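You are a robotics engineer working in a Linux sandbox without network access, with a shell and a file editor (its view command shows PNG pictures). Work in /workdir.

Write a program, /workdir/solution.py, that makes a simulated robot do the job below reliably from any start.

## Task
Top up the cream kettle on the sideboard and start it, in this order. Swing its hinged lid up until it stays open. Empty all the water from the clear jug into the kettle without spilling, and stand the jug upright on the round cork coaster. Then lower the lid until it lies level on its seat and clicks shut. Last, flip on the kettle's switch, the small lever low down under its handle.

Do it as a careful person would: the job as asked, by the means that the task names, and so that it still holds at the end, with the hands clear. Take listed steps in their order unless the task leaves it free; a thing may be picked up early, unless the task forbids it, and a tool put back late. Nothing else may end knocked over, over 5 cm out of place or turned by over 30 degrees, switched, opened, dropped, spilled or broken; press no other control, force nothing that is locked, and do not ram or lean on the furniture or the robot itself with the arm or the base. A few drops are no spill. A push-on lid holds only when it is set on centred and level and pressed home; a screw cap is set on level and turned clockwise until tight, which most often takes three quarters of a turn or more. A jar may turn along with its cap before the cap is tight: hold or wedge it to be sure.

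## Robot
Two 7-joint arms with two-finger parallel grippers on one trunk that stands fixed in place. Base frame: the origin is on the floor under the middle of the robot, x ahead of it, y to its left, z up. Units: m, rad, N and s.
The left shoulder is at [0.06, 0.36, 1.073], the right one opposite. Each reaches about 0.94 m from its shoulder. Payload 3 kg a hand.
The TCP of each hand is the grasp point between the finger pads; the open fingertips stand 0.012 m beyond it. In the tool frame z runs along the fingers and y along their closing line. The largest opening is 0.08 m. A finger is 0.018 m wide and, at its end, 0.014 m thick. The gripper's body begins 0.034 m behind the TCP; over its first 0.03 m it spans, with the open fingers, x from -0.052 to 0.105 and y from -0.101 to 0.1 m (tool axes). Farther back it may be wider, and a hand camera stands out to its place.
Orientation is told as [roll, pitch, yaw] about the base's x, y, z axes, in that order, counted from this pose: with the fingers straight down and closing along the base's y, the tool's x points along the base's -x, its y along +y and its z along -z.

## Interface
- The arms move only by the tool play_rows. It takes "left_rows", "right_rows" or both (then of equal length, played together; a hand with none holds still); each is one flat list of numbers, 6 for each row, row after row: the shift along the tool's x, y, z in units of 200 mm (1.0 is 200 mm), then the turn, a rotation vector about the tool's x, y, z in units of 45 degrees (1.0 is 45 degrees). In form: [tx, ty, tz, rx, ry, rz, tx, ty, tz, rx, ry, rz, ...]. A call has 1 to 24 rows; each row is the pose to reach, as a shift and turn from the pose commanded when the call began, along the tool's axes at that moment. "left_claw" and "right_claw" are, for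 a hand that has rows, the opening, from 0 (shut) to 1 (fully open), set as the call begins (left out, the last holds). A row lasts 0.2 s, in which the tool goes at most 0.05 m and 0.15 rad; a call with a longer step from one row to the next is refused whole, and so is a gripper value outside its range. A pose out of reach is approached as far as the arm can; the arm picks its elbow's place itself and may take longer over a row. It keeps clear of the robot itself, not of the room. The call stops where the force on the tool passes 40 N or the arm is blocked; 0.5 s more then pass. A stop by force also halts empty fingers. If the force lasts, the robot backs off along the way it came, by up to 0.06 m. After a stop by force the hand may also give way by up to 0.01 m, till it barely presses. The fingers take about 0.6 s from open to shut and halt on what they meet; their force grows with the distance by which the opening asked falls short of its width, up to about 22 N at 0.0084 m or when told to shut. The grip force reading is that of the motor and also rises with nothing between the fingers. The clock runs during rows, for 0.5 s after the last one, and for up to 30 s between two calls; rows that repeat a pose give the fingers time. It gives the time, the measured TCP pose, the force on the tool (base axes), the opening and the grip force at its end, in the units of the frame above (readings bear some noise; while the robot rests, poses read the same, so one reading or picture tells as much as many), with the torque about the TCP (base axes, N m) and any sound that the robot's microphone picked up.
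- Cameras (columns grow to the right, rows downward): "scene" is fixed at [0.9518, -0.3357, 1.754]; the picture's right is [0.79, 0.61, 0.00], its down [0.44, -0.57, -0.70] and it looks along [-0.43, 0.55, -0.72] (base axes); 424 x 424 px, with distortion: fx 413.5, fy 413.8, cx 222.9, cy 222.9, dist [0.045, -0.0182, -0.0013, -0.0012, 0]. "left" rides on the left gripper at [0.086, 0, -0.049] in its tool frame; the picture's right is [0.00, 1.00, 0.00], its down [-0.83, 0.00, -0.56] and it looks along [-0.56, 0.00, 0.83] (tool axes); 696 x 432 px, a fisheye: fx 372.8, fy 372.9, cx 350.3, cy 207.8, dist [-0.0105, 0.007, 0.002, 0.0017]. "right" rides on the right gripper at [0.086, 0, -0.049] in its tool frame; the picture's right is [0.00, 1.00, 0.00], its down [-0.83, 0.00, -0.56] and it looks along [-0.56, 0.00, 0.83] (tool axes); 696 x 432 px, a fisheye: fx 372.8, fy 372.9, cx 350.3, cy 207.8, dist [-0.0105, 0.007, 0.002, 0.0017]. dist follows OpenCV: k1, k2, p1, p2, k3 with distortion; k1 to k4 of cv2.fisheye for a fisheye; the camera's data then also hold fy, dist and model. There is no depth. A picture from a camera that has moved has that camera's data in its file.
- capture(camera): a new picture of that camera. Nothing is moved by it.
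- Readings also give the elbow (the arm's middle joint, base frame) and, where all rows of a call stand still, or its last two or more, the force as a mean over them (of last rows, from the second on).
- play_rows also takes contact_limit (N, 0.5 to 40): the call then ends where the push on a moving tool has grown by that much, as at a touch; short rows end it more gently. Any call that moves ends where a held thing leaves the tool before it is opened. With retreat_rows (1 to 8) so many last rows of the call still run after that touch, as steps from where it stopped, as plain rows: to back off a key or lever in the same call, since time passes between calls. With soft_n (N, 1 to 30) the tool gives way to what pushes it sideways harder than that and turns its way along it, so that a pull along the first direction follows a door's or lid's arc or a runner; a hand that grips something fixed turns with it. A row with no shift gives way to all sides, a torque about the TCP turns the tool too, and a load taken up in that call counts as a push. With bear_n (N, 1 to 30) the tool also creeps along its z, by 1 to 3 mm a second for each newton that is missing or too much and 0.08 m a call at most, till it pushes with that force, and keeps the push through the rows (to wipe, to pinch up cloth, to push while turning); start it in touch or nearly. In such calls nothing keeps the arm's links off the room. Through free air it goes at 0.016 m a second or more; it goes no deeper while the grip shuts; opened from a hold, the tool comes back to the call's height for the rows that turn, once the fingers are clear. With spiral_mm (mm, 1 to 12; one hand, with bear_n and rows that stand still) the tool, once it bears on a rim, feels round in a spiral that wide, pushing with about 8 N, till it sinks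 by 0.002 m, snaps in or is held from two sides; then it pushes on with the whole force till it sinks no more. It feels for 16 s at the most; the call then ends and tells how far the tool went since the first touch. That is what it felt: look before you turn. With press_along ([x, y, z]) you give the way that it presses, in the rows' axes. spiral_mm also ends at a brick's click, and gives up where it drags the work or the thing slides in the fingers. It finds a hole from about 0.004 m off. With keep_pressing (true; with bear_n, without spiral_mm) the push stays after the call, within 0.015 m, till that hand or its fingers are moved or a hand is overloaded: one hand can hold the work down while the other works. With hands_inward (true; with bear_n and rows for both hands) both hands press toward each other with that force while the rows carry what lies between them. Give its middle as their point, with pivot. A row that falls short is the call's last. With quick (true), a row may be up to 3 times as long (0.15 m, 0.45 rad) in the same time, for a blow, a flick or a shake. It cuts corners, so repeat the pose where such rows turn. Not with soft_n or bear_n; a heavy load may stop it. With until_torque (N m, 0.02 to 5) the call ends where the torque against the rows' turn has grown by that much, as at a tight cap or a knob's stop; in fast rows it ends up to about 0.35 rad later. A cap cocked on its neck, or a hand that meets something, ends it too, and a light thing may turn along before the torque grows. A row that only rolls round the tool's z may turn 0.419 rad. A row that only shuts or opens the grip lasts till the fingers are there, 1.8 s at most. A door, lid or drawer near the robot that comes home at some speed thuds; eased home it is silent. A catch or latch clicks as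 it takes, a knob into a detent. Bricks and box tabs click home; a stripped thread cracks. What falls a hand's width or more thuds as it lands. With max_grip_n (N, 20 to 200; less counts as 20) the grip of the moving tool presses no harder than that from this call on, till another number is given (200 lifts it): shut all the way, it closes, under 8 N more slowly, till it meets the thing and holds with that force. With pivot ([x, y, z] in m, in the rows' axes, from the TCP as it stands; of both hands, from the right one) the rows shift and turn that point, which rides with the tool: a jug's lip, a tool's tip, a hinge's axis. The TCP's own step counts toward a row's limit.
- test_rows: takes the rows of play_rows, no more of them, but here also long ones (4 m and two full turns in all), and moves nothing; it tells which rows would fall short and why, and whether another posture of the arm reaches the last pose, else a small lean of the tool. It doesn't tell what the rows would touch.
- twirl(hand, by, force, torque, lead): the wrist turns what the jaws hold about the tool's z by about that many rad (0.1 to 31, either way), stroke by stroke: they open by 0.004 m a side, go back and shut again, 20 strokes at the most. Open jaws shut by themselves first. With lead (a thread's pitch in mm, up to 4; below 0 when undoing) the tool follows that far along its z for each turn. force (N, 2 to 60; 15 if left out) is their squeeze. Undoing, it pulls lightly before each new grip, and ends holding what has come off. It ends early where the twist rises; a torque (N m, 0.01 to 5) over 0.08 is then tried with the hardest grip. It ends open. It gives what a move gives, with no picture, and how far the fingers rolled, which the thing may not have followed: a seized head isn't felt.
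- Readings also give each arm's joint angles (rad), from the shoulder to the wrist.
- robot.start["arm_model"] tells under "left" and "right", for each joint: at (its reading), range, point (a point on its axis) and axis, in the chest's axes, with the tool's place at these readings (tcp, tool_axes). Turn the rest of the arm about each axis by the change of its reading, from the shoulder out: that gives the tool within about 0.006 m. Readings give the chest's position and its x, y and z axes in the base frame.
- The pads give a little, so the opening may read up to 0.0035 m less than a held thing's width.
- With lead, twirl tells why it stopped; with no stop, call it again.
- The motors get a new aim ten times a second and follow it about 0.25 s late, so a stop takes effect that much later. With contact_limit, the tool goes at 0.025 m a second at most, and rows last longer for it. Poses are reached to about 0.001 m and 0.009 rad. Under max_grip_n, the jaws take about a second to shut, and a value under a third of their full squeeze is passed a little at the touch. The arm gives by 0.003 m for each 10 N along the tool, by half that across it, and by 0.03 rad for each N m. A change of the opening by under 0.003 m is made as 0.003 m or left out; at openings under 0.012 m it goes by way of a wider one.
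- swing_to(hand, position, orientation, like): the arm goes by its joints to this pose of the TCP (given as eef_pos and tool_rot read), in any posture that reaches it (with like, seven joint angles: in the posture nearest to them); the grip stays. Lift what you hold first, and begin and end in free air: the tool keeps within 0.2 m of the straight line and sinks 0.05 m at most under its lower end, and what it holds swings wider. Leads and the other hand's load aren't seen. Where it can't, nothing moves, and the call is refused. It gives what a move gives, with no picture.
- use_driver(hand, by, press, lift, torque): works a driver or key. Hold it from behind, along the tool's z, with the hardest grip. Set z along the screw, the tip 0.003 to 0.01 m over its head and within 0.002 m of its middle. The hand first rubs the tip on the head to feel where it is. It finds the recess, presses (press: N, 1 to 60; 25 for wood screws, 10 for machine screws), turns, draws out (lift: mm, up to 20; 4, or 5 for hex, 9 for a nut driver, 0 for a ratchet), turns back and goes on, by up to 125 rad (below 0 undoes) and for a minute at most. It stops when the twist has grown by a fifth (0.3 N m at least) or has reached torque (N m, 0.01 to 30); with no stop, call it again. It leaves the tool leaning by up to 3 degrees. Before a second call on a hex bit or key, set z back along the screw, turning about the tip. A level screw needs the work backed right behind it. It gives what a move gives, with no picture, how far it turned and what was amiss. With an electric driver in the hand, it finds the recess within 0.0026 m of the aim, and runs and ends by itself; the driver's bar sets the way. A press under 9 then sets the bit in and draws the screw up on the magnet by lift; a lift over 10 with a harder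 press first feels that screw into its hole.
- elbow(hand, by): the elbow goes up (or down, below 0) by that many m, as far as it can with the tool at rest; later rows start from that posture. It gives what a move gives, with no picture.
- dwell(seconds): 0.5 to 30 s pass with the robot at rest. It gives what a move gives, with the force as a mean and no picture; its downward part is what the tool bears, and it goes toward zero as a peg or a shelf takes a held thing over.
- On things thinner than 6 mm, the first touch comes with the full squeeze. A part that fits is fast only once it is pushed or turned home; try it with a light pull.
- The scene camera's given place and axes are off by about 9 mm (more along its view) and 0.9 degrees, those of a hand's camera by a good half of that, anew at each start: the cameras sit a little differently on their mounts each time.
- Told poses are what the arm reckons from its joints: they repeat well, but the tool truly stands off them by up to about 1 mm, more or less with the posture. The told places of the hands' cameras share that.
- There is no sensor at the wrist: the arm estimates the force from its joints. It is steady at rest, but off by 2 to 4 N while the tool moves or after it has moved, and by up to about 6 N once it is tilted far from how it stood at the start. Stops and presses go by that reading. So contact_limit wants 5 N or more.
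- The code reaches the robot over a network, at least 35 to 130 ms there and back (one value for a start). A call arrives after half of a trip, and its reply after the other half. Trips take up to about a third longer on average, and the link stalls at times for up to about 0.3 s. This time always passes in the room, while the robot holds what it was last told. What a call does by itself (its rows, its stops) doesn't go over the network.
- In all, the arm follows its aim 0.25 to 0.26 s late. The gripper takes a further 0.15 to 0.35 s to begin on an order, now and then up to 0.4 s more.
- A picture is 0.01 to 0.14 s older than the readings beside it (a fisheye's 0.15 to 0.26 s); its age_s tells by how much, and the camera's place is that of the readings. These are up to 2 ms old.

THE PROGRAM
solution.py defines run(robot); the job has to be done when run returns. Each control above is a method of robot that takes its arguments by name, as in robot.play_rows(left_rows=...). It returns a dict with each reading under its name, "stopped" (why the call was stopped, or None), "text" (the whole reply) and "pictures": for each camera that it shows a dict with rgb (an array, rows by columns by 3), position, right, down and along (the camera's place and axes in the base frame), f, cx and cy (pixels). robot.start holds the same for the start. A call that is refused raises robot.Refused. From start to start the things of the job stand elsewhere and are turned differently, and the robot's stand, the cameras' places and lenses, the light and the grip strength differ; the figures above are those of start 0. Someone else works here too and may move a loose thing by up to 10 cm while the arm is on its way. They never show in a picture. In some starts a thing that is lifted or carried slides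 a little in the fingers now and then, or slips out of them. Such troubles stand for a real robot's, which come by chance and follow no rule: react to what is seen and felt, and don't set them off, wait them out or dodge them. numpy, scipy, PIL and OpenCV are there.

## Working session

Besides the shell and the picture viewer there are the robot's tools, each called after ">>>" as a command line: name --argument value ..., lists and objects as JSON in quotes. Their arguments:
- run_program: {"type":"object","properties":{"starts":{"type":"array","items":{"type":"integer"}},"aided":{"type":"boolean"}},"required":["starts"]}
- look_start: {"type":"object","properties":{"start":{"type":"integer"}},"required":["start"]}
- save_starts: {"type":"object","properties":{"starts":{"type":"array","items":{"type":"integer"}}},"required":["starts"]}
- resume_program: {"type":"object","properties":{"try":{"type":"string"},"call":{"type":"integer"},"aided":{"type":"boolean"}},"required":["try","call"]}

Start 0 reads:
clock: 0.0
left_eef_pos: [0.4055, 0.2654, 1.4061]
left_tool_rot: [0.0, 0.002, 0.0]
left_wrist_force: [0.0, 0.0, 0.0]
left_wrist_torque: [0.0, 0.0, 0.0]
left_grip_width: 0.08
left_grasp_force: 0.0
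left_joint angles: [0.091, -0.431, 0.112, 1.62, 0.051, 1.951, 0.211]
left_elbow: [0.0021, 0.356, 1.3938]
right_eef_pos: [0.4745, -0.1039, 1.3279]
right_tool_rot: [0.0, -0.001, -0.002]
right_wrist_force: [0.0, 0.0, 0.0]
right_wrist_torque: [0.0, 0.0, 0.0]
right_grip_width: 0.08
right_grasp_force: 0.0
right_joint angles: [0.447, -0.162, 0.093, 1.588, 0.016, 1.714, 0.543]
right_elbow: [0.084, -0.34, 1.3981]
chest position: [-0.0002, 0.0002, 1.073]
chest axes: [[1.0, 0.0, 0.0], [0.0, 1.0, 0.0], [0.0, 0.0, 1.0]]
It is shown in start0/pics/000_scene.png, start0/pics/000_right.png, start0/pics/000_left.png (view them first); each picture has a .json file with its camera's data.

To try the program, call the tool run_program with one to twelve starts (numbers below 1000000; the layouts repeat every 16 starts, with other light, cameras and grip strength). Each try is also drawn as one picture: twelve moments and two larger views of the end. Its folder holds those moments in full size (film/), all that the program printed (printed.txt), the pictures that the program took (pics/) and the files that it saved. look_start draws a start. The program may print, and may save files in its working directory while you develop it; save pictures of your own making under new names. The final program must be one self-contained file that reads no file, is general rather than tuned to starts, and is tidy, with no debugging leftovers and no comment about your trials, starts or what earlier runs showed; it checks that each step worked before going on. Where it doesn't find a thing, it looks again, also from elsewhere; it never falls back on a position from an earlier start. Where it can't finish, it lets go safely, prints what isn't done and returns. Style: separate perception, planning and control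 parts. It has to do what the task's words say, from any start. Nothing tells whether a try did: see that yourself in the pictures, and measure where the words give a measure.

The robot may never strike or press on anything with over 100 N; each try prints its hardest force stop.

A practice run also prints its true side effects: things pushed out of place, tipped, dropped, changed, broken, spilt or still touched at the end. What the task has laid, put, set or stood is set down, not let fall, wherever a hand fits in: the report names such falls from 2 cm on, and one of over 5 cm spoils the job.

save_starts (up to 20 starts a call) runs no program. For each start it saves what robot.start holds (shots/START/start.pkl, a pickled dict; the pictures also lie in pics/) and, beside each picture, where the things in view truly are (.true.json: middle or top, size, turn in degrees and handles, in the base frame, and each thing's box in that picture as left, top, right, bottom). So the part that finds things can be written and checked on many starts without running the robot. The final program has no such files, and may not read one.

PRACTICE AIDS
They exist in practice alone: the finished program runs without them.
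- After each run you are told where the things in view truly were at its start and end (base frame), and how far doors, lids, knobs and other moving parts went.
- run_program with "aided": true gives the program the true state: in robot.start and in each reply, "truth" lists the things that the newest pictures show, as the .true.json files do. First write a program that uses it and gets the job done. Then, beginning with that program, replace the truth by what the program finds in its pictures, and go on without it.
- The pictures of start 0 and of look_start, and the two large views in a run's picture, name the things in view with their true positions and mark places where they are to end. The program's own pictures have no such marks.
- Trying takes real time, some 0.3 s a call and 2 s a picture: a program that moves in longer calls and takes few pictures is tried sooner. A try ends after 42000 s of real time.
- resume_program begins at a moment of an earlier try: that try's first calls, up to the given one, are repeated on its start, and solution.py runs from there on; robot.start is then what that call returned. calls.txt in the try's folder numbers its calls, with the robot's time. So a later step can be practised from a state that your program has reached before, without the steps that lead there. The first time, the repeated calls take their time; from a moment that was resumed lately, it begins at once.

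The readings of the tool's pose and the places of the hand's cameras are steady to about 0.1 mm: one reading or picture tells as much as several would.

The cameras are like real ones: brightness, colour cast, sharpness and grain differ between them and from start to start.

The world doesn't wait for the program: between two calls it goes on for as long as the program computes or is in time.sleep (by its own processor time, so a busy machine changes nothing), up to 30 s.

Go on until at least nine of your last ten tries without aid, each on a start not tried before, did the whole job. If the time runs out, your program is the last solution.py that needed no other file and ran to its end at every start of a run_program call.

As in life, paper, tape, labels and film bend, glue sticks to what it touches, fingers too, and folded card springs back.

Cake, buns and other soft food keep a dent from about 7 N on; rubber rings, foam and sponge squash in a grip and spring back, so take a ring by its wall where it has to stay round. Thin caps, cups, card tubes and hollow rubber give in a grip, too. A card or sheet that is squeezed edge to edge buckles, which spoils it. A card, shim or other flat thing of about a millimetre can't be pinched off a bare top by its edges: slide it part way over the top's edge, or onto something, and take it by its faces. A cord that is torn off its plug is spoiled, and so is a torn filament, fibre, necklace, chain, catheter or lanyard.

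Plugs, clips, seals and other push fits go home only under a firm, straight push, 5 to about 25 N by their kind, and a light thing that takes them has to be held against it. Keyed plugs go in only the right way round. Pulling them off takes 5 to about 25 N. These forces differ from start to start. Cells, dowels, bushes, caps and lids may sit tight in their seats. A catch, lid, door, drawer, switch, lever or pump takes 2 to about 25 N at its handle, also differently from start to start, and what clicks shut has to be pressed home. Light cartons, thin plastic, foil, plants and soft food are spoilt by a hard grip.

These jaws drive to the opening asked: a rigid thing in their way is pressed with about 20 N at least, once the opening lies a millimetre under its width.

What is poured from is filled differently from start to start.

```bash
cd /workdir; ls -laR . | head -50; cat start0/pics/*.json; nproc; python3 -c "import cv2, scipy, numpy; print(cv2.__version__, scipy.__version__, numpy.__version__)"
```

```text
.:
total 16
drwxr-xr-x  4 agent agent 4096 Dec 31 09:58 .
drwxr-xr-x 22 root  root  4096 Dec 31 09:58 ..
drwxr-xr-x  2 agent agent 4096 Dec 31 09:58 pics
drwxr-xr-x  3 agent agent 4096 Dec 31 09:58 start0

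./pics:
total 8
drwxr-xr-x 2 agent agent 4096 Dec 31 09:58 .
drwxr-xr-x 4 agent agent 4096 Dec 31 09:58 ..

./start0:
total 12
drwxr-xr-x 3 agent agent 4096 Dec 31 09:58 .
drwxr-xr-x 4 agent agent 4096 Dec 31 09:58 ..
drwxr-xr-x 2 agent agent 4096 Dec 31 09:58 pics

./start0/pics:
total 1060
drwxr-xr-x 2 agent agent   4096 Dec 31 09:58 .
drwxr-xr-x 3 agent agent   4096 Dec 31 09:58 ..
-rw-r--r-- 1 agent agent    269 Jan  1  1970 000_left.json
-rw-r--r-- 1 agent agent 435048 Jan  1  1970 000_left.png
-rw-r--r-- 1 agent agent    272 Jan  1  1970 000_right.json
-rw-r--r-- 1 agent agent 354482 Jan  1  1970 000_right.png
-rw-r--r-- 1 agent agent    276 Jan  1  1970 000_scene.json
-rw-r--r-- 1 agent agent 266749 Jan  1  1970 000_scene.png
{"position": [0.3184, 0.2659, 1.4561], "right": [0.0009, 1.0, -0.0006], "down": [0.827, -0.0004, 0.5622], "along": [0.5622, -0.0009, -0.827], "f": 372.8, "cx": 350.3, "cy": 207.8, "fy": 372.9, "dist": [-0.0105, 0.007, 0.002, 0.0017], "model": "fisheye", "age_s": 0.192}{"position": [0.3875, -0.1031, 1.3771], "right": [0.0026, 1.0, -0.0008], "down": [0.8256, -0.0017, 0.5643], "along": [0.5643, -0.0021, -0.8256], "f": 372.8, "cx": 350.3, "cy": 207.8, "fy": 372.9, "dist": [-0.0105, 0.007, 0.002, 0.0017], "model": "fisheye", "age_s": 0.204}{"position": [0.9518, -0.3357, 1.754], "right": [0.7903, 0.6127, 0.0], "down": [0.4391, -0.5664, -0.6974], "along": [-0.4273, 0.5512, -0.7167], "f": 413.5, "cx": 222.9, "cy": 222.9, "fy": 413.8, "dist": [0.045, -0.0182, -0.0013, -0.0012, 0], "model": "radial", "age_s": 0.086}2
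4.12.0 1.16.1 2.3.5
```

View /workdir/start0/pics/000_scene.png

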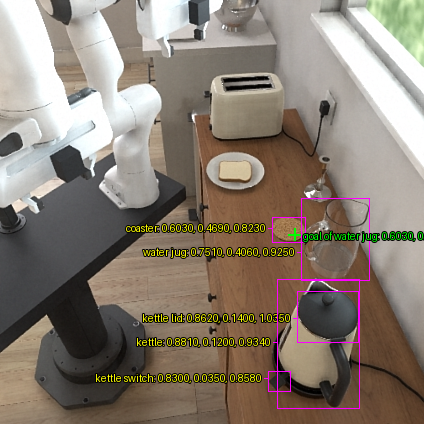

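View /workdir/start0/pics/000_right.png

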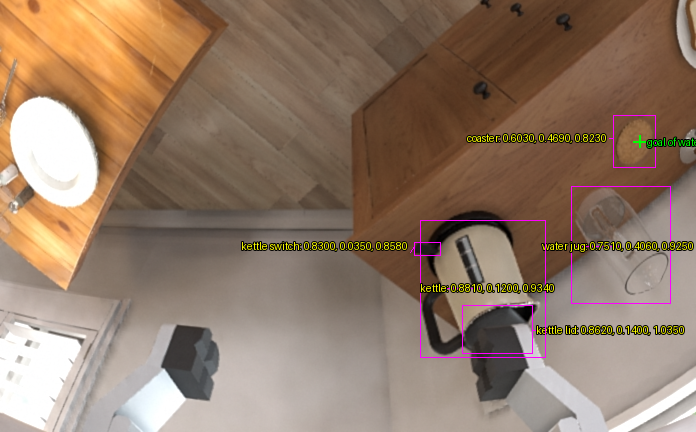

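View /workdir/start0/pics/000_left.png

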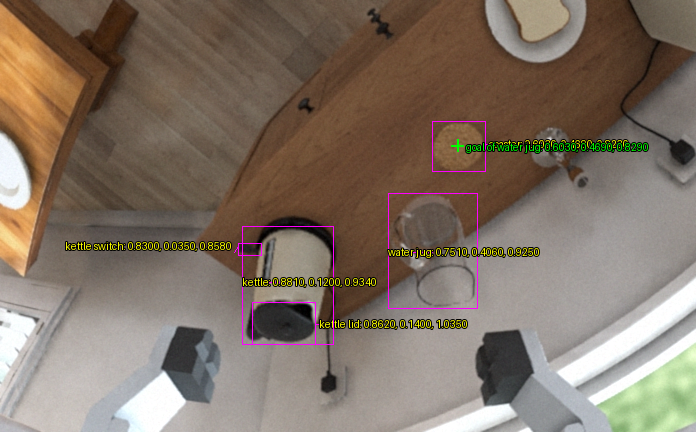

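>>> save_starts --starts '[0,1,2,3,4,5,6,7,8,9,10,11,12,13,14,15]'

```text
shots/0: start.pkl, pics/000_scene.true.json, pics/000_right.true.json, pics/000_left.true.json
shots/1: start.pkl, pics/000_scene.true.json, pics/000_right.true.json, pics/000_left.true.json
shots/2: start.pkl, pics/000_scene.true.json, pics/000_right.true.json, pics/000_left.true.json
shots/3: start.pkl, pics/000_scene.true.json, pics/000_right.true.json, pics/000_left.true.json
shots/4: start.pkl, pics/000_scene.true.json, pics/000_right.true.json, pics/000_left.true.json
shots/5: start.pkl, pics/000_scene.true.json, pics/000_right.true.json, pics/000_left.true.json
shots/6: start.pkl, pics/000_scene.true.json, pics/000_right.true.json, pics/000_left.true.json
shots/7: start.pkl, pics/000_scene.true.json, pics/000_right.true.json, pics/000_left.true.json
shots/8: start.pkl, pics/000_scene.true.json, pics/000_right.true.json, pics/000_left.true.json
shots/9: start.pkl, pics/000_scene.true.json, pics/000_right.true.json, pics/000_left.true.json
shots/10: start.pkl, pics/000_scene.true.json, pics/000_right.true.json, pics/000_left.true.json
shots/11: start.pkl, pics/000_scene.true.json, pics/000_right.true.json, pics/000_left.true.json
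shots/12: start.pkl, pics/000_scene.true.json, pics/000_right.true.json, pics/000_left.true.json
shots/13: start.pkl, pics/000_scene.true.json, pics/000_right.true.json, pics/000_left.true.json
shots/14: start.pkl, pics/000_scene.true.json, pics/000_right.true.json, pics/000_left.true.json
shots/15: start.pkl, pics/000_scene.true.json, pics/000_right.true.json, pics/000_left.true.json
```

```bash
cd /workdir; ls shots/0 shots/0/pics; cat shots/0/pics/000_scene.true.json; echo; python3 -c "
import pickle
d=pickle.load(open('shots/0/start.pkl','rb'))
for k,v in d.items():
    if k=='pictures':
        for c,p in v.items(): print(c,{a:(b if a!='rgb' else b.shape) for a,b in p.items()})
    else: print(k,':',v)
"
```

```text
shots/0:
pics
start.pkl

shots/0/pics:
000_left.json
000_left.png
000_left.true.json
000_right.json
000_right.png
000_right.true.json
000_scene.json
000_scene.png
000_scene.true.json
{"time_s": 0.0, "things": [{"name": "kettle lid", "centre": [0.862, 0.14, 1.035], "handles": [[0.85, 0.151, 1.058]], "moves": "turns", "axis": [0.71, 0.71, 0.0], "pivot": [0.903, 0.099, 1.035], "now": -0.0, "shut_open": [0.0, 82.0], "box": [297, 291, 358, 342]}, {"name": "water jug", "centre": [0.751, 0.406, 0.925], "size": [0.175, 0.119, 0.21], "yaw": -123.0, "tilt": 0, "foot_top_z": [0.82, 1.03], "handles": [[0.708, 0.338, 0.954]], "box": [301, 198, 369, 280]}, {"name": "kettle", "centre": [0.881, 0.12, 0.934], "size": [0.219, 0.156, 0.196], "yaw": -45.0, "tilt": 0, "foot_top_z": [0.836, 1.032], "handles": [[0.948, 0.054, 0.949]], "box": [277, 279, 359, 408]}, {"name": "coaster", "centre": [0.603, 0.469, 0.823], "size": [0.1, 0.1, 0.006], "yaw": 126.0, "tilt": 0, "foot_top_z": [0.82, 0.826], "box": [272, 217, 305, 242]}, {"name": "kettle switch", "centre": [0.83, 0.035,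 0.858], "handles": [[0.829, 0.03, 0.862]], "moves": "turns", "axis": [0.97, -0.26, 0.0], "pivot": [0.84, 0.072, 0.858], "now": 0.0, "shut_open": [0.0, 14.0], "box": [268, 371, 290, 391]}]}
stopped : None
text : clock: 0.0
left_eef_pos: [0.4055, 0.2654, 1.4061]
left_tool_rot: [0.0, 0.002, 0.0]
left_wrist_force: [0.0, 0.0, 0.0]
left_wrist_torque: [0.0, 0.0, 0.0]
left_grip_width: 0.08
left_grasp_force: 0.0
left_joint angles: [0.091, -0.431, 0.112, 1.62, 0.051, 1.951, 0.211]
left_elbow: [0.0021, 0.356, 1.3938]
right_eef_pos: [0.4745, -0.1039, 1.3279]
right_tool_rot: [0.0, -0.001, -0.002]
right_wrist_force: [0.0, 0.0, 0.0]
right_wrist_torque: [0.0, 0.0, 0.0]
right_grip_width: 0.08
right_grasp_force: 0.0
right_joint angles: [0.447, -0.162, 0.093, 1.588, 0.016, 1.714, 0.543]
right_elbow: [0.084, -0.34, 1.3981]
chest position: [-0.0002, 0.0002, 1.073]
chest axes: [[1.0, 0.0, 0.0], [0.0, 1.0, 0.0], [0.0, 0.0, 1.0]]
clock : 0.0
left_eef_pos : [0.4055, 0.2654, 1.4061]
left_tool_rot : [0.0, 0.002, 0.0]
left_wrist_force : [0.0, 0.0, 0.0]
left_wrist_torque : [0.0, 0.0, 0.0]
left_grip_width : 0.08
left_grasp_force : 0.0
left_joint angles : [0.091, -0.431, 0.112, 1.62, 0.051, 1.951, 0.211]
left_elbow : [0.0021, 0.356, 1.3938]
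right_eef_pos : [0.4745, -0.1039, 1.3279]
right_tool_rot : [0.0, -0.001, -0.002]
right_wrist_force : [0.0, 0.0, 0.0]
right_wrist_torque : [0.0, 0.0, 0.0]
right_grip_width : 0.08
right_grasp_force : 0.0
right_joint angles : [0.447, -0.162, 0.093, 1.588, 0.016, 1.714, 0.543]
right_elbow : [0.084, -0.34, 1.3981]
chest position : [-0.0002, 0.0002, 1.073]
chest axes : [[1.0, 0.0, 0.0], [0.0, 1.0, 0.0], [0.0, 0.0, 1.0]]
scene {'position': array([ 0.9518, -0.3357,  1.754 ]), 'right': array([0.7903, 0.6127, 0.    ]), 'down': array([ 0.4391, -0.5664, -0.6974]), 'along': array([-0.4273,  0.5512, -0.7167]), 'f': 413.5, 'cx': 222.9, 'cy': 222.9, 'fy': 413.8, 'dist': array([ 0.045 , -0.0182, -0.0013, -0.0012,  0.    ]), 'model': 'radial', 'age_s': 0.086, 'rgb': (424, 424, 3)}
right {'position': array([ 0.3875, -0.1031,  1.3771]), 'right': array([ 2.6e-03,  1.0e+00, -8.0e-04]), 'down': array([ 0.8256, -0.0017,  0.5643]), 'along': array([ 0.5643, -0.0021, -0.8256]), 'f': 372.8, 'cx': 350.3, 'cy': 207.8, 'fy': 372.9, 'dist': array([-0.0105,  0.007 ,  0.002 ,  0.0017]), 'model': 'fisheye', 'age_s': 0.204, 'rgb': (432, 696, 3)}
left {'position': array([0.3184, 0.2659, 1.4561]), 'right': array([ 9.e-04,  1.e+00, -6.e-04]), 'down': array([ 8.270e-01, -4.000e-04,  5.622e-01]), 'along': array([ 0.5622, -0.0009, -0.827 ]), 'f': 372.8, 'cx': 350.3, 'cy': 207.8, 'fy': 372.9, 'dist': array([-0.0105,  0.007 ,  0.002 ,  0.0017]), 'model': 'fisheye', 'age_s': 0.192, 'rgb': (432, 696, 3)}
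arm_model : {'left': {'at': [0.09006, -0.43179, 0.11188, 1.62001, 0.05009, 1.95163, 0.21066], 'range': [[-2.86234, 2.86234], [-1.72788, 1.72788], [-2.86234, 2.86234], [0.10472, 3.03687], [-2.86234, 2.86234], [-0.57596, 3.12414], [-3.64774, 2.07694]], 'point': [[0.06, 0.36, 0.0], [0.06, 0.36, 0.0], [-0.0717, 0.3719, 0.287], [0.0016, 0.356, 0.3213], [0.3196, 0.2838, 0.5402], [0.3196, 0.2838, 0.5402], [0.4056, 0.2655, 0.4331]], 'axis': [[0.0, 0.0, -1.0], [0.0899, 0.9959, 0.0], [0.4169, -0.0376, -0.9082], [0.1904, 0.9806, 0.0468], [-0.9082, 0.1941, -0.3707], [0.2088, 0.978, 0.0003], [0.001, -0.0005, 1.0]], 'slides': [False, False, False, False, False, False, False], 'tcp': [0.4055, 0.2656, 0.3331], 'tool_axes': [[-1.0, -0.0002, 0.001], [-0.0002, 1.0, 0.0005], [-0.001, 0.0005, -1.0]]}, 'right': {'at': [0.44663, -0.16232, 0.09338, 1.58825, 0.01501, 1.71374, 0.54245], 'range': [[-2.86234, 2.86234], [-1.72788, 1.72788], [-2.86234, 2.86234], [0.10472, 3.03687], [-2.86234, 2.86234], [-0.57596, 3.12414], [-3.64774, 2.07694]], 'point': [[0.06, -0.36, 0.0], [0.06, -0.36, 0.0], [0.0139, -0.3821, 0.3118], [0.0837, -0.3401, 0.3251], [0.3987, -0.1494, 0.4619], [0.3987, -0.1494, 0.4619], [0.4742, -0.1041, 0.355]], 'axis': [[0.0, 0.0, 1.0], [-0.432, 0.9019, 0.0], [-0.1458, -0.0698, 0.9869], [-0.5131, 0.8582, -0.0151], [0.8483, 0.5096, 0.1437], [-0.515, 0.8572, -0.0003], [0.0012, 0.0004, -1.0]], 'slides': [False, False, False, False, False, False, False], 'tcp': [0.4743, -0.104, 0.255], 'tool_axes': [[-1.0, 0.0015, -0.0012], [0.0015, 1.0, 0.0004], [0.0012, 0.0004, -1.0]]}}
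```

```bash
cd /workdir; mkdir -p dev; cat > dev/mont.py <<'E'
import cv2,numpy as np,sys
def mont(files,cols,out,scale=1.0,labels=None):
    ims=[cv2.imread(f) if isinstance(f,str) else f for f in files]
    ims=[cv2.resize(i,None,fx=scale,fy=scale,interpolation=cv2.INTER_AREA if scale<1 else cv2.INTER_CUBIC) for i in ims]
    h=max(i.shape[0] for i in ims);w=max(i.shape[1] for i in ims)
    rows=(len(ims)+cols-1)//cols
    M=np.zeros((rows*h,cols*w,3),np.uint8)
    for k,i in enumerate(ims):
        i=i.copy()
        cv2.putText(i,str(labels[k] if labels else k),(4,16),0,0.55,(0,0,255),2)
        M[k//cols*h:k//cols*h+i.shape[0],k%cols*w:k%cols*w+i.shape[1]]=i
    cv2.imwrite(out,M)
E
python3 -c "
import sys;sys.path.insert(0,'dev')
from mont import *
mont([f'shots/{i}/pics/000_scene.png' for i in range(16)],4,'dev/m_scene.png')
mont([f'shots/{i}/pics/000_left.png' for i in range(16)],4,'dev/m_left.png',0.7)
mont([f'shots/{i}/pics/000_right.png' for i in range(16)],4,'dev/m_right.png',0.7)
"
```

```text
(no output)
```

View /workdir/dev/m_scene.png

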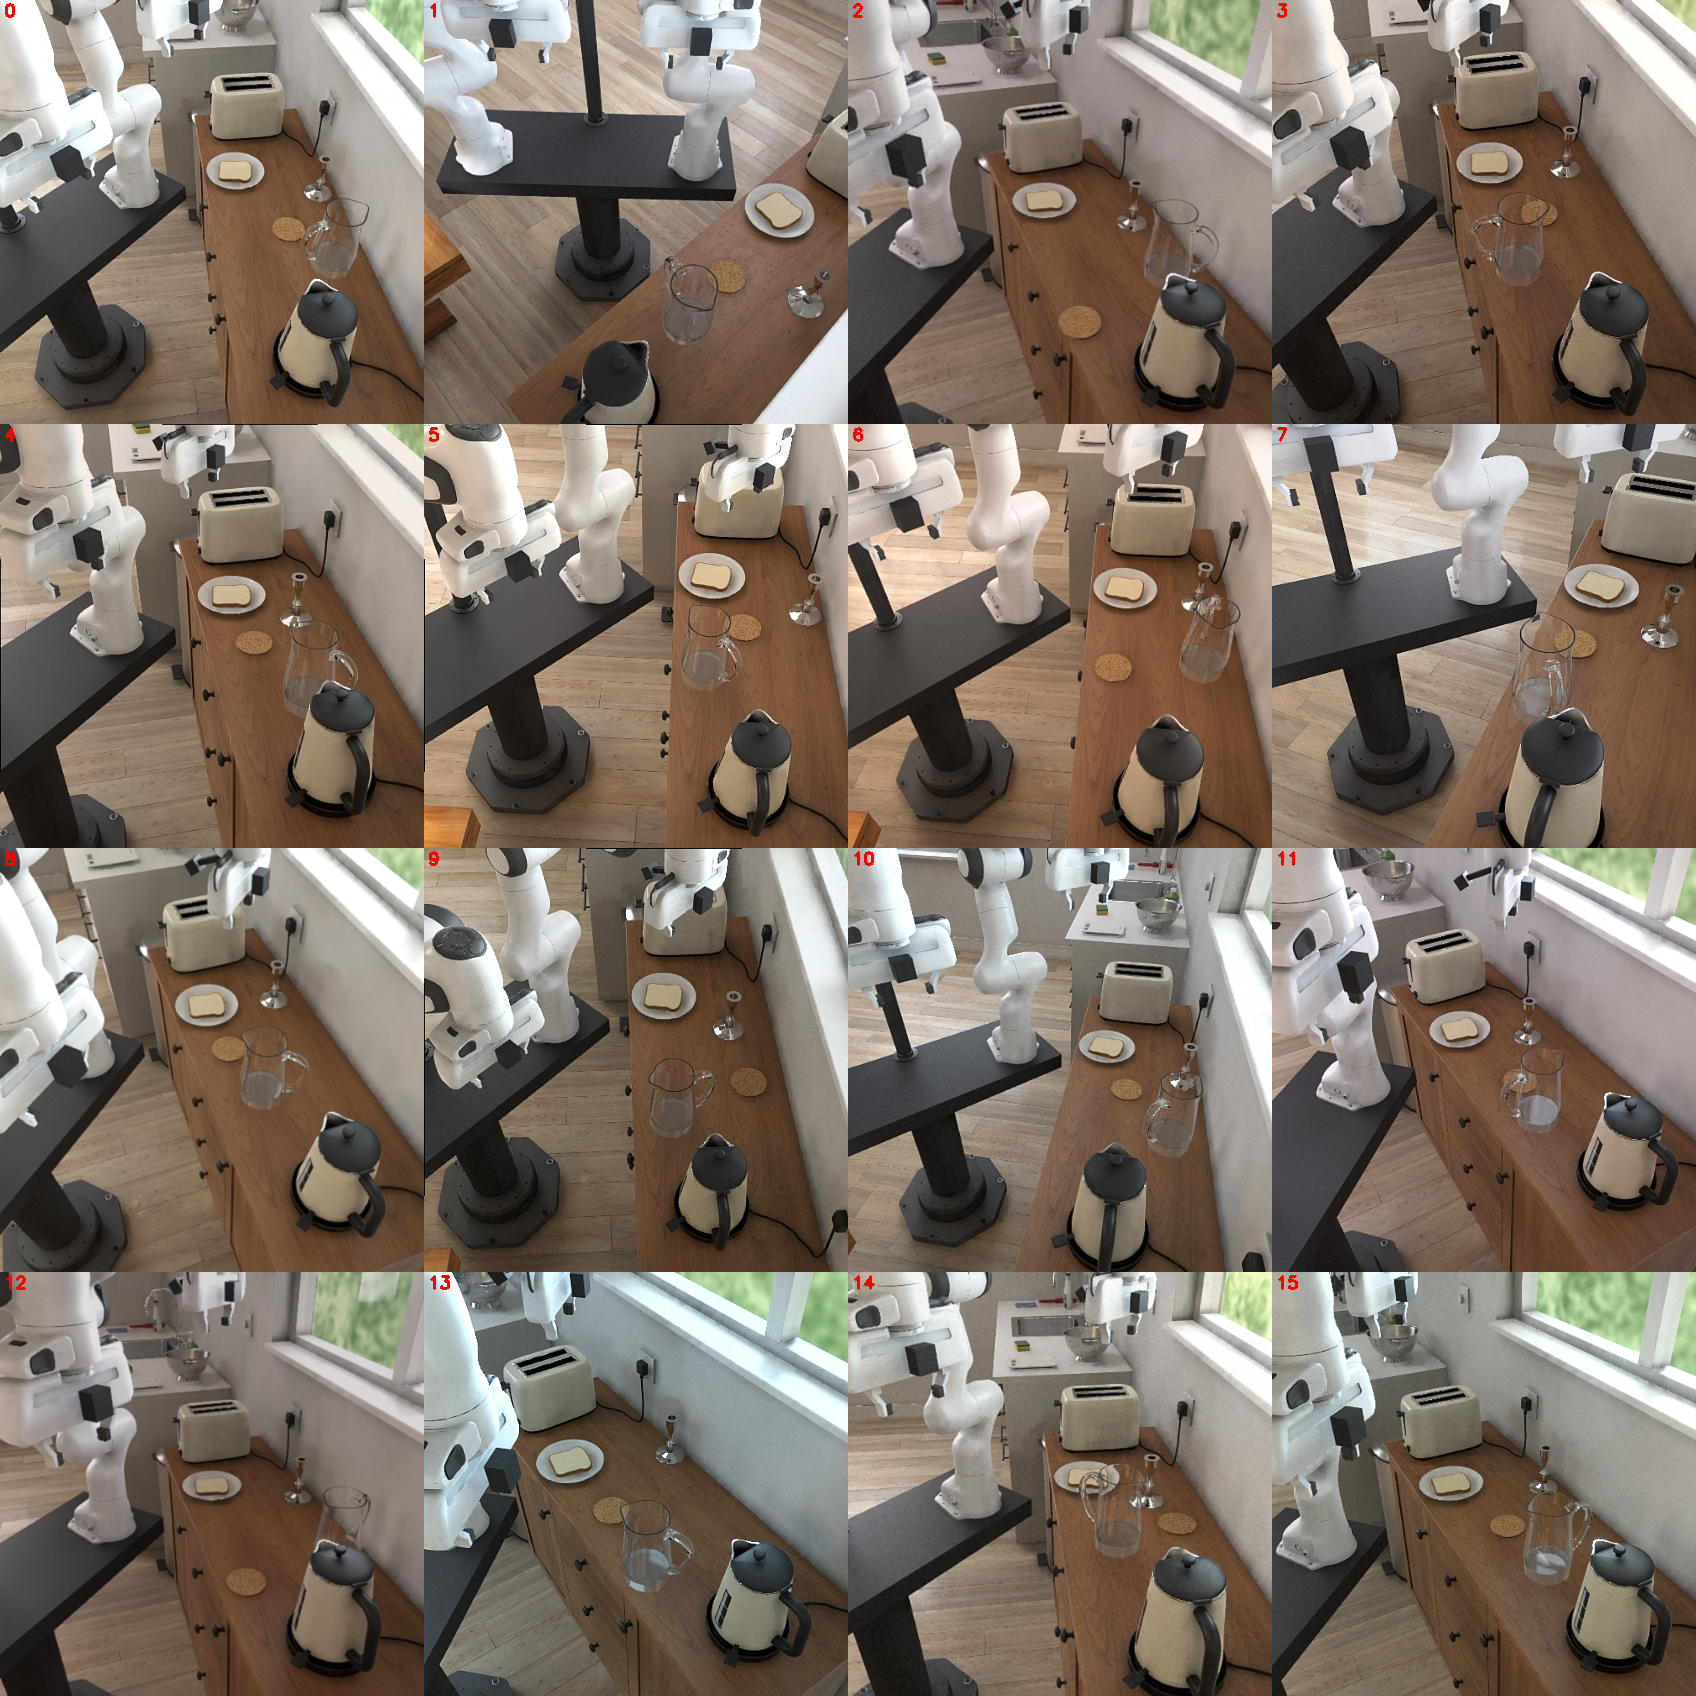

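```bash
cd /workdir; cat > dev/truth.py <<'E'
import json,glob,numpy as np
def truth(i):
    T={}
    for f in glob.glob(f'/workdir/shots/{i}/pics/*.true.json'):
        for t in json.load(open(f))['things']: T[t['name']]=t
    return T
if __name__=='__main__':
  for n in ['kettle','kettle lid','kettle switch','water jug','coaster']:
    print(n)
    for i in range(16):
        t=dict(truth(i).get(n,{}));t.pop('box',0);t.pop('name',0)
        print(i,' '.join(f'{k}={v}' for k,v in t.items()).replace(', ',','))
  print(set(k for i in range(16) for k in truth(i)))
E
python3 dev/truth.py; python3 -c "
import pickle
for i in range(16):
    d=pickle.load(open(f'shots/{i}/start.pkl','rb'))
    p=d['pictures']
    print(i,d['left_eef_pos'],d['right_eef_pos'],d['chest position'],p['scene']['position'],p['scene']['f'],p['left']['f'],p['right']['f'],p['left']['rgb'].shape,p['scene']['rgb'].shape, p['left']['model'])
"
```

```text
kettle
0 centre=[0.881,0.12,0.934] size=[0.219,0.156,0.196] yaw=-45.0 tilt=0 foot_top_z=[0.836,1.032] handles=[[0.948,0.054,0.949]]
1 centre=[0.881,0.12,0.934] size=[0.219,0.156,0.196] yaw=-45.0 tilt=0 foot_top_z=[0.836,1.032] handles=[[0.948,0.054,0.949]]
2 centre=[0.846,0.155,0.934] size=[0.219,0.156,0.196] yaw=-45.0 tilt=0 foot_top_z=[0.836,1.032] handles=[[0.912,0.089,0.949]]
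3 centre=[0.846,0.155,0.934] size=[0.219,0.156,0.196] yaw=-45.0 tilt=0 foot_top_z=[0.836,1.032] handles=[[0.912,0.089,0.949]]
4 centre=[0.846,0.155,0.934] size=[0.219,0.156,0.196] yaw=-45.0 tilt=0 foot_top_z=[0.836,1.032] handles=[[0.912,0.089,0.949]]
5 centre=[0.881,0.12,0.934] size=[0.219,0.156,0.196] yaw=-45.0 tilt=0 foot_top_z=[0.836,1.032] handles=[[0.948,0.054,0.949]]
6 centre=[0.846,0.155,0.934] size=[0.219,0.156,0.196] yaw=-45.0 tilt=0 foot_top_z=[0.836,1.032] handles=[[0.912,0.089,0.949]]
7 centre=[0.846,0.155,0.934] size=[0.219,0.156,0.196] yaw=-45.0 tilt=0 foot_top_z=[0.836,1.032] handles=[[0.912,0.089,0.949]]
8 centre=[0.881,0.191,0.934] size=[0.219,0.156,0.196] yaw=-45.0 tilt=0 foot_top_z=[0.836,1.032] handles=[[0.948,0.124,0.949]]
9 centre=[0.846,0.155,0.934] size=[0.219,0.156,0.196] yaw=-45.0 tilt=0 foot_top_z=[0.836,1.032] handles=[[0.912,0.089,0.949]]
10 centre=[0.881,0.12,0.934] size=[0.219,0.156,0.196] yaw=-45.0 tilt=0 foot_top_z=[0.836,1.032] handles=[[0.948,0.054,0.949]]
11 centre=[0.846,0.155,0.934] size=[0.219,0.156,0.196] yaw=-45.0 tilt=0 foot_top_z=[0.836,1.032] handles=[[0.912,0.089,0.949]]
12 centre=[0.846,0.155,0.934] size=[0.219,0.156,0.196] yaw=-45.0 tilt=0 foot_top_z=[0.836,1.032] handles=[[0.912,0.089,0.949]]
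13 centre=[0.881,0.12,0.934] size=[0.219,0.156,0.196] yaw=-45.0 tilt=0 foot_top_z=[0.836,1.032] handles=[[0.948,0.054,0.949]]
14 centre=[0.881,0.12,0.934] size=[0.219,0.156,0.196] yaw=-45.0 tilt=0 foot_top_z=[0.836,1.032] handles=[[0.948,0.054,0.949]]
15 centre=[0.881,0.191,0.934] size=[0.219,0.156,0.196] yaw=-45.0 tilt=0 foot_top_z=[0.836,1.032] handles=[[0.948,0.124,0.949]]
kettle lid
0 centre=[0.862,0.14,1.035] handles=[[0.85,0.151,1.058]] moves=turns axis=[0.71,0.71,0.0] pivot=[0.903,0.099,1.035] now=-0.0 shut_open=[0.0,82.0]
1 centre=[0.862,0.14,1.035] handles=[[0.85,0.151,1.058]] moves=turns axis=[0.71,0.71,0.0] pivot=[0.903,0.099,1.035] now=-0.0 shut_open=[0.0,82.0]
2 centre=[0.827,0.175,1.035] handles=[[0.815,0.187,1.058]] moves=turns axis=[0.71,0.71,0.0] pivot=[0.867,0.134,1.035] now=-0.0 shut_open=[0.0,82.0]
3 centre=[0.827,0.176,1.035] handles=[[0.815,0.187,1.058]] moves=turns axis=[0.71,0.71,0.0] pivot=[0.867,0.134,1.035] now=-0.0 shut_open=[0.0,82.0]
4 centre=[0.827,0.176,1.035] handles=[[0.815,0.187,1.058]] moves=turns axis=[0.71,0.71,0.0] pivot=[0.867,0.134,1.035] now=-0.0 shut_open=[0.0,82.0]
5 centre=[0.862,0.14,1.035] handles=[[0.85,0.151,1.058]] moves=turns axis=[0.71,0.71,0.0] pivot=[0.903,0.099,1.035] now=-0.0 shut_open=[0.0,82.0]
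6 centre=[0.827,0.175,1.035] handles=[[0.815,0.187,1.058]] moves=turns axis=[0.71,0.71,0.0] pivot=[0.867,0.134,1.035] now=-0.0 shut_open=[0.0,82.0]
7 centre=[0.827,0.176,1.035] handles=[[0.815,0.187,1.058]] moves=turns axis=[0.71,0.71,0.0] pivot=[0.867,0.134,1.035] now=-0.0 shut_open=[0.0,82.0]
8 centre=[0.862,0.211,1.035] handles=[[0.85,0.222,1.058]] moves=turns axis=[0.71,0.71,0.0] pivot=[0.903,0.169,1.035] now=-0.0 shut_open=[0.0,82.0]
9 centre=[0.827,0.176,1.035] handles=[[0.815,0.187,1.058]] moves=turns axis=[0.71,0.71,0.0] pivot=[0.867,0.134,1.035] now=-0.0 shut_open=[0.0,82.0]
10 centre=[0.862,0.14,1.035] handles=[[0.85,0.151,1.058]] moves=turns axis=[0.71,0.71,0.0] pivot=[0.903,0.099,1.035] now=-0.0 shut_open=[0.0,82.0]
11 centre=[0.827,0.175,1.035] handles=[[0.815,0.187,1.058]] moves=turns axis=[0.71,0.71,0.0] pivot=[0.867,0.134,1.035] now=-0.0 shut_open=[0.0,82.0]
12 centre=[0.827,0.175,1.035] handles=[[0.815,0.187,1.058]] moves=turns axis=[0.71,0.71,0.0] pivot=[0.867,0.134,1.035] now=-0.0 shut_open=[0.0,82.0]
13 centre=[0.862,0.14,1.035] handles=[[0.85,0.151,1.058]] moves=turns axis=[0.71,0.71,0.0] pivot=[0.903,0.099,1.035] now=-0.0 shut_open=[0.0,82.0]
14 centre=[0.862,0.14,1.035] handles=[[0.85,0.151,1.058]] moves=turns axis=[0.71,0.71,0.0] pivot=[0.903,0.099,1.035] now=-0.0 shut_open=[0.0,82.0]
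15 centre=[0.862,0.211,1.035] handles=[[0.85,0.222,1.058]] moves=turns axis=[0.71,0.71,0.0] pivot=[0.903,0.169,1.035] now=-0.0 shut_open=[0.0,82.0]
kettle switch
0 centre=[0.83,0.035,0.858] handles=[[0.829,0.03,0.862]] moves=turns axis=[0.97,-0.26,0.0] pivot=[0.84,0.072,0.858] now=0.0 shut_open=[0.0,14.0]
1 centre=[0.83,0.035,0.858] handles=[[0.829,0.03,0.862]] moves=turns axis=[0.97,-0.26,0.0] pivot=[0.84,0.072,0.858] now=0.0 shut_open=[0.0,14.0]
2 centre=[0.795,0.07,0.858] handles=[[0.793,0.065,0.862]] moves=turns axis=[0.97,-0.26,0.0] pivot=[0.805,0.108,0.858] now=0.0 shut_open=[0.0,14.0]
3 centre=[0.795,0.07,0.858] handles=[[0.793,0.065,0.862]] moves=turns axis=[0.97,-0.26,0.0] pivot=[0.805,0.108,0.858] now=0.0 shut_open=[0.0,14.0]
4 centre=[0.795,0.07,0.858] handles=[[0.793,0.065,0.862]] moves=turns axis=[0.97,-0.26,0.0] pivot=[0.805,0.108,0.858] now=0.0 shut_open=[0.0,14.0]
5 centre=[0.83,0.035,0.858] handles=[[0.829,0.03,0.862]] moves=turns axis=[0.97,-0.26,0.0] pivot=[0.84,0.072,0.858] now=0.0 shut_open=[0.0,14.0]
6 centre=[0.795,0.07,0.858] handles=[[0.793,0.065,0.862]] moves=turns axis=[0.97,-0.26,0.0] pivot=[0.805,0.108,0.858] now=0.0 shut_open=[0.0,14.0]
7 centre=[0.795,0.07,0.858] handles=[[0.793,0.065,0.862]] moves=turns axis=[0.97,-0.26,0.0] pivot=[0.805,0.108,0.858] now=0.0 shut_open=[0.0,14.0]
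8 centre=[0.83,0.105,0.858] handles=[[0.829,0.1,0.862]] moves=turns axis=[0.97,-0.26,0.0] pivot=[0.84,0.143,0.858] now=0.0 shut_open=[0.0,14.0]
9 centre=[0.795,0.07,0.858] handles=[[0.793,0.065,0.862]] moves=turns axis=[0.97,-0.26,0.0] pivot=[0.805,0.108,0.858] now=0.0 shut_open=[0.0,14.0]
10 centre=[0.83,0.035,0.858] handles=[[0.829,0.03,0.862]] moves=turns axis=[0.97,-0.26,0.0] pivot=[0.84,0.073,0.858] now=0.0 shut_open=[0.0,14.0]
11 centre=[0.795,0.07,0.858] handles=[[0.793,0.065,0.862]] moves=turns axis=[0.97,-0.26,0.0] pivot=[0.805,0.108,0.858] now=0.0 shut_open=[0.0,14.0]
12 centre=[0.795,0.07,0.858] handles=[[0.793,0.065,0.862]] moves=turns axis=[0.97,-0.26,0.0] pivot=[0.805,0.108,0.858] now=0.0 shut_open=[0.0,14.0]
13 centre=[0.83,0.035,0.858] handles=[[0.829,0.03,0.862]] moves=turns axis=[0.97,-0.26,0.0] pivot=[0.84,0.072,0.858] now=0.0 shut_open=[0.0,14.0]
14 centre=[0.83,0.035,0.858] handles=[[0.829,0.03,0.862]] moves=turns axis=[0.97,-0.26,0.0] pivot=[0.84,0.072,0.858] now=0.0 shut_open=[0.0,14.0]
15 centre=[0.83,0.105,0.858] handles=[[0.829,0.1,0.862]] moves=turns axis=[0.97,-0.26,0.0] pivot=[0.84,0.143,0.858] now=0.0 shut_open=[0.0,14.0]
water jug
0 centre=[0.751,0.406,0.925] size=[0.175,0.119,0.21] yaw=-123.0 tilt=0 foot_top_z=[0.82,1.03] handles=[[0.708,0.338,0.954]]
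1 centre=[0.655,0.284,0.925] size=[0.175,0.119,0.21] yaw=-152.0 tilt=0 foot_top_z=[0.82,1.03] handles=[[0.584,0.246,0.954]]
2 centre=[0.748,0.452,0.925] size=[0.175,0.119,0.21] yaw=-7.0 tilt=0 foot_top_z=[0.82,1.03] handles=[[0.828,0.442,0.954]]
3 centre=[0.542,0.298,0.925] size=[0.175,0.119,0.21] yaw=-142.0 tilt=0 foot_top_z=[0.82,1.03] handles=[[0.479,0.248,0.954]]
4 centre=[0.702,0.351,0.925] size=[0.175,0.119,0.21] yaw=-6.0 tilt=0 foot_top_z=[0.82,1.03] handles=[[0.782,0.342,0.954]]
5 centre=[0.585,0.302,0.925] size=[0.175,0.119,0.21] yaw=-2.0 tilt=0 foot_top_z=[0.82,1.03] handles=[[0.665,0.3,0.954]]
6 centre=[0.631,0.565,0.925] size=[0.175,0.119,0.21] yaw=128.0 tilt=0 foot_top_z=[0.82,1.03] handles=[[0.581,0.629,0.954]]
7 centre=[0.616,0.268,0.925] size=[0.175,0.119,0.21] yaw=-16.0 tilt=0 foot_top_z=[0.82,1.03] handles=[[0.693,0.246,0.954]]
8 centre=[0.636,0.407,0.925] size=[0.175,0.119,0.21] yaw=3.0 tilt=0 foot_top_z=[0.82,1.03] handles=[[0.716,0.411,0.954]]
9 centre=[0.607,0.317,0.925] size=[0.175,0.119,0.21] yaw=58.0 tilt=0 foot_top_z=[0.82,1.03] handles=[[0.649,0.385,0.954]]
10 centre=[0.752,0.42,0.925] size=[0.175,0.119,0.21] yaw=-90.0 tilt=0 foot_top_z=[0.82,1.03] handles=[[0.753,0.34,0.954]]
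11 centre=[0.593,0.29,0.925] size=[0.175,0.119,0.21] yaw=-134.0 tilt=0 foot_top_z=[0.82,1.03] handles=[[0.537,0.232,0.954]]
12 centre=[0.773,0.452,0.925] size=[0.175,0.119,0.21] yaw=68.0 tilt=0 foot_top_z=[0.82,1.03] handles=[[0.803,0.526,0.954]]
13 centre=[0.642,0.223,0.925] size=[0.175,0.119,0.21] yaw=-16.0 tilt=0 foot_top_z=[0.82,1.03] handles=[[0.719,0.2,0.954]]
14 centre=[0.552,0.367,0.925] size=[0.175,0.119,0.21] yaw=-175.0 tilt=0 foot_top_z=[0.82,1.03] handles=[[0.471,0.36,0.954]]
15 centre=[0.709,0.385,0.925] size=[0.175,0.119,0.21] yaw=40.0 tilt=0 foot_top_z=[0.82,1.03] handles=[[0.77,0.438,0.954]]
coaster
0 centre=[0.603,0.469,0.823] size=[0.1,0.1,0.006] yaw=126.0 tilt=0 foot_top_z=[0.82,0.826]
1 centre=[0.537,0.412,0.823] size=[0.1,0.1,0.006] yaw=-5.0 tilt=0 foot_top_z=[0.82,0.826]
2 centre=[0.586,0.216,0.823] size=[0.1,0.1,0.006] yaw=44.0 tilt=0 foot_top_z=[0.82,0.826]
3 centre=[0.512,0.513,0.823] size=[0.1,0.1,0.006] yaw=107.0 tilt=0 foot_top_z=[0.82,0.826]
4 centre=[0.452,0.477,0.823] size=[0.1,0.1,0.006] yaw=-37.0 tilt=0 foot_top_z=[0.82,0.826]
5 centre=[0.518,0.507,0.823] size=[0.1,0.1,0.006] yaw=-159.0 tilt=0 foot_top_z=[0.82,0.826]
6 centre=[0.494,0.37,0.823] size=[0.1,0.1,0.006] yaw=144.0 tilt=0 foot_top_z=[0.82,0.826]
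7 centre=[0.449,0.446,0.823] size=[0.1,0.1,0.006] yaw=94.0 tilt=0 foot_top_z=[0.82,0.826]
8 centre=[0.46,0.52,0.823] size=[0.1,0.1,0.006] yaw=-115.0 tilt=0 foot_top_z=[0.82,0.826]
9 centre=[0.671,0.538,0.823] size=[0.1,0.1,0.006] yaw=71.0 tilt=0 foot_top_z=[0.82,0.826]
10 centre=[0.525,0.497,0.823] size=[0.1,0.1,0.006] yaw=-137.0 tilt=0 foot_top_z=[0.82,0.826]
11 centre=[0.53,0.441,0.823] size=[0.1,0.1,0.006] yaw=40.0 tilt=0 foot_top_z=[0.82,0.826]
12 centre=[0.591,0.256,0.823] size=[0.1,0.1,0.006] yaw=-71.0 tilt=0 foot_top_z=[0.82,0.826]
13 centre=[0.485,0.42,0.823] size=[0.1,0.1,0.006] yaw=171.0 tilt=0 foot_top_z=[0.82,0.826]
14 centre=[0.65,0.547,0.823] size=[0.1,0.1,0.006] yaw=117.0 tilt=0 foot_top_z=[0.82,0.826]
15 centre=[0.547,0.514,0.823] size=[0.1,0.1,0.006] yaw=-89.0 tilt=0 foot_top_z=[0.82,0.826]
{'coaster', 'water jug', 'kettle switch', 'kettle lid', 'kettle'}
0 [0.4055, 0.2654, 1.4061] [0.4745, -0.1039, 1.3279] [-0.0002, 0.0002, 1.073] [ 0.9518 -0.3357  1.754 ] 413.5 372.8 372.8 (432, 696, 3) (424, 424, 3) fisheye
1 [0.4013, 0.2722, 1.3689] [0.4079, -0.0464, 1.3756] [-0.0002, -0.0, 1.073] [1.0935 0.1862 1.8253] 434.4 372.8 372.8 (432, 696, 3) (424, 424, 3) fisheye
2 [0.4825, 0.312, 1.3954] [0.4689, -0.1238, 1.3414] [-0.0001, -0.0001, 1.073] [ 0.8565 -0.4648  1.649 ] 463.0 372.8 372.8 (432, 696, 3) (424, 424, 3) fisheye
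3 [0.4195, 0.3579, 1.3261] [0.4832, -0.043, 1.3291] [-0.0001, -0.0, 1.0729] [ 0.9009 -0.3287  1.7133] 469.0 372.8 372.8 (432, 696, 3) (424, 424, 3) fisheye
4 [0.3953, 0.3346, 1.3112] [0.477, -0.0892, 1.3418] [0.0001, 0.0, 1.073] [ 1.084  -0.5806  1.8141] 583.7 372.8 372.8 (432, 696, 3) (424, 424, 3) fisheye
5 [0.5506, 0.3722, 1.3411] [0.4699, -0.1204, 1.3542] [0.0001, -0.0, 1.073] [ 1.1615 -0.4331  2.039 ] 583.7 372.8 372.8 (432, 696, 3) (424, 424, 3) fisheye
6 [0.5358, 0.3728, 1.3691] [0.4097, -0.0316, 1.3482] [0.0001, -0.0001, 1.073] [ 1.0374 -0.2208  1.744 ] 446.7 372.8 372.8 (432, 696, 3) (424, 424, 3) fisheye
7 [0.5647, 0.3785, 1.3051] [0.484, -0.0337, 1.3085] [-0.0003, -0.0001, 1.0729] [ 1.1623 -0.0874  1.6192] 487.4 372.8 372.8 (432, 696, 3) (424, 424, 3) fisheye
8 [0.5174, 0.441, 1.3197] [0.4818, -0.0589, 1.3161] [0.0001, 0.0001, 1.0729] [ 0.8324 -0.2794  1.753 ] 434.3 372.8 372.8 (432, 696, 3) (424, 424, 3) fisheye
9 [0.5192, 0.398, 1.3878] [0.4808, -0.0624, 1.315] [-0.0, -0.0, 1.0729] [ 1.0964 -0.3622  2.1429] 583.7 372.8 372.8 (432, 696, 3) (424, 424, 3) fisheye
10 [0.4369, 0.3777, 1.3901] [0.4803, -0.0646, 1.3065] [0.0001, -0.0001, 1.0731] [ 1.1625 -0.1989  1.6472] 394.6 372.8 372.8 (432, 696, 3) (424, 424, 3) fisheye
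11 [0.5017, 0.385, 1.3326] [0.4003, -0.0896, 1.3945] [-0.0001, -0.0001, 1.0732] [ 0.7266 -0.4692  1.6975] 442.1 372.8 372.8 (432, 696, 3) (424, 424, 3) fisheye
12 [0.4459, 0.3699, 1.4043] [0.5056, -0.1104, 1.3286] [0.0001, 0.0, 1.073] [ 0.9224 -0.468   1.5659] 433.5 372.8 372.8 (432, 696, 3) (424, 424, 3) fisheye
13 [0.4535, 0.3127, 1.4086] [0.4768, -0.0849, 1.3618] [-0.0001, -0.0, 1.0733] [ 0.7291 -0.4185  1.7612] 474.4 372.8 372.8 (432, 696, 3) (424, 424, 3) fisheye
14 [0.5276, 0.4121, 1.3278] [0.4806, -0.0648, 1.3173] [0.0001, -0.0001, 1.073] [ 1.0845 -0.4543  1.5485] 475.3 372.8 372.8 (432, 696, 3) (424, 424, 3) fisheye
15 [0.3626, 0.3223, 1.4076] [0.4797, -0.0715, 1.3399] [0.0001, -0.0001, 1.0731] [ 0.8339 -0.4852  1.6423] 473.5 372.8 372.8 (432, 696, 3) (424, 424, 3) fisheye
```

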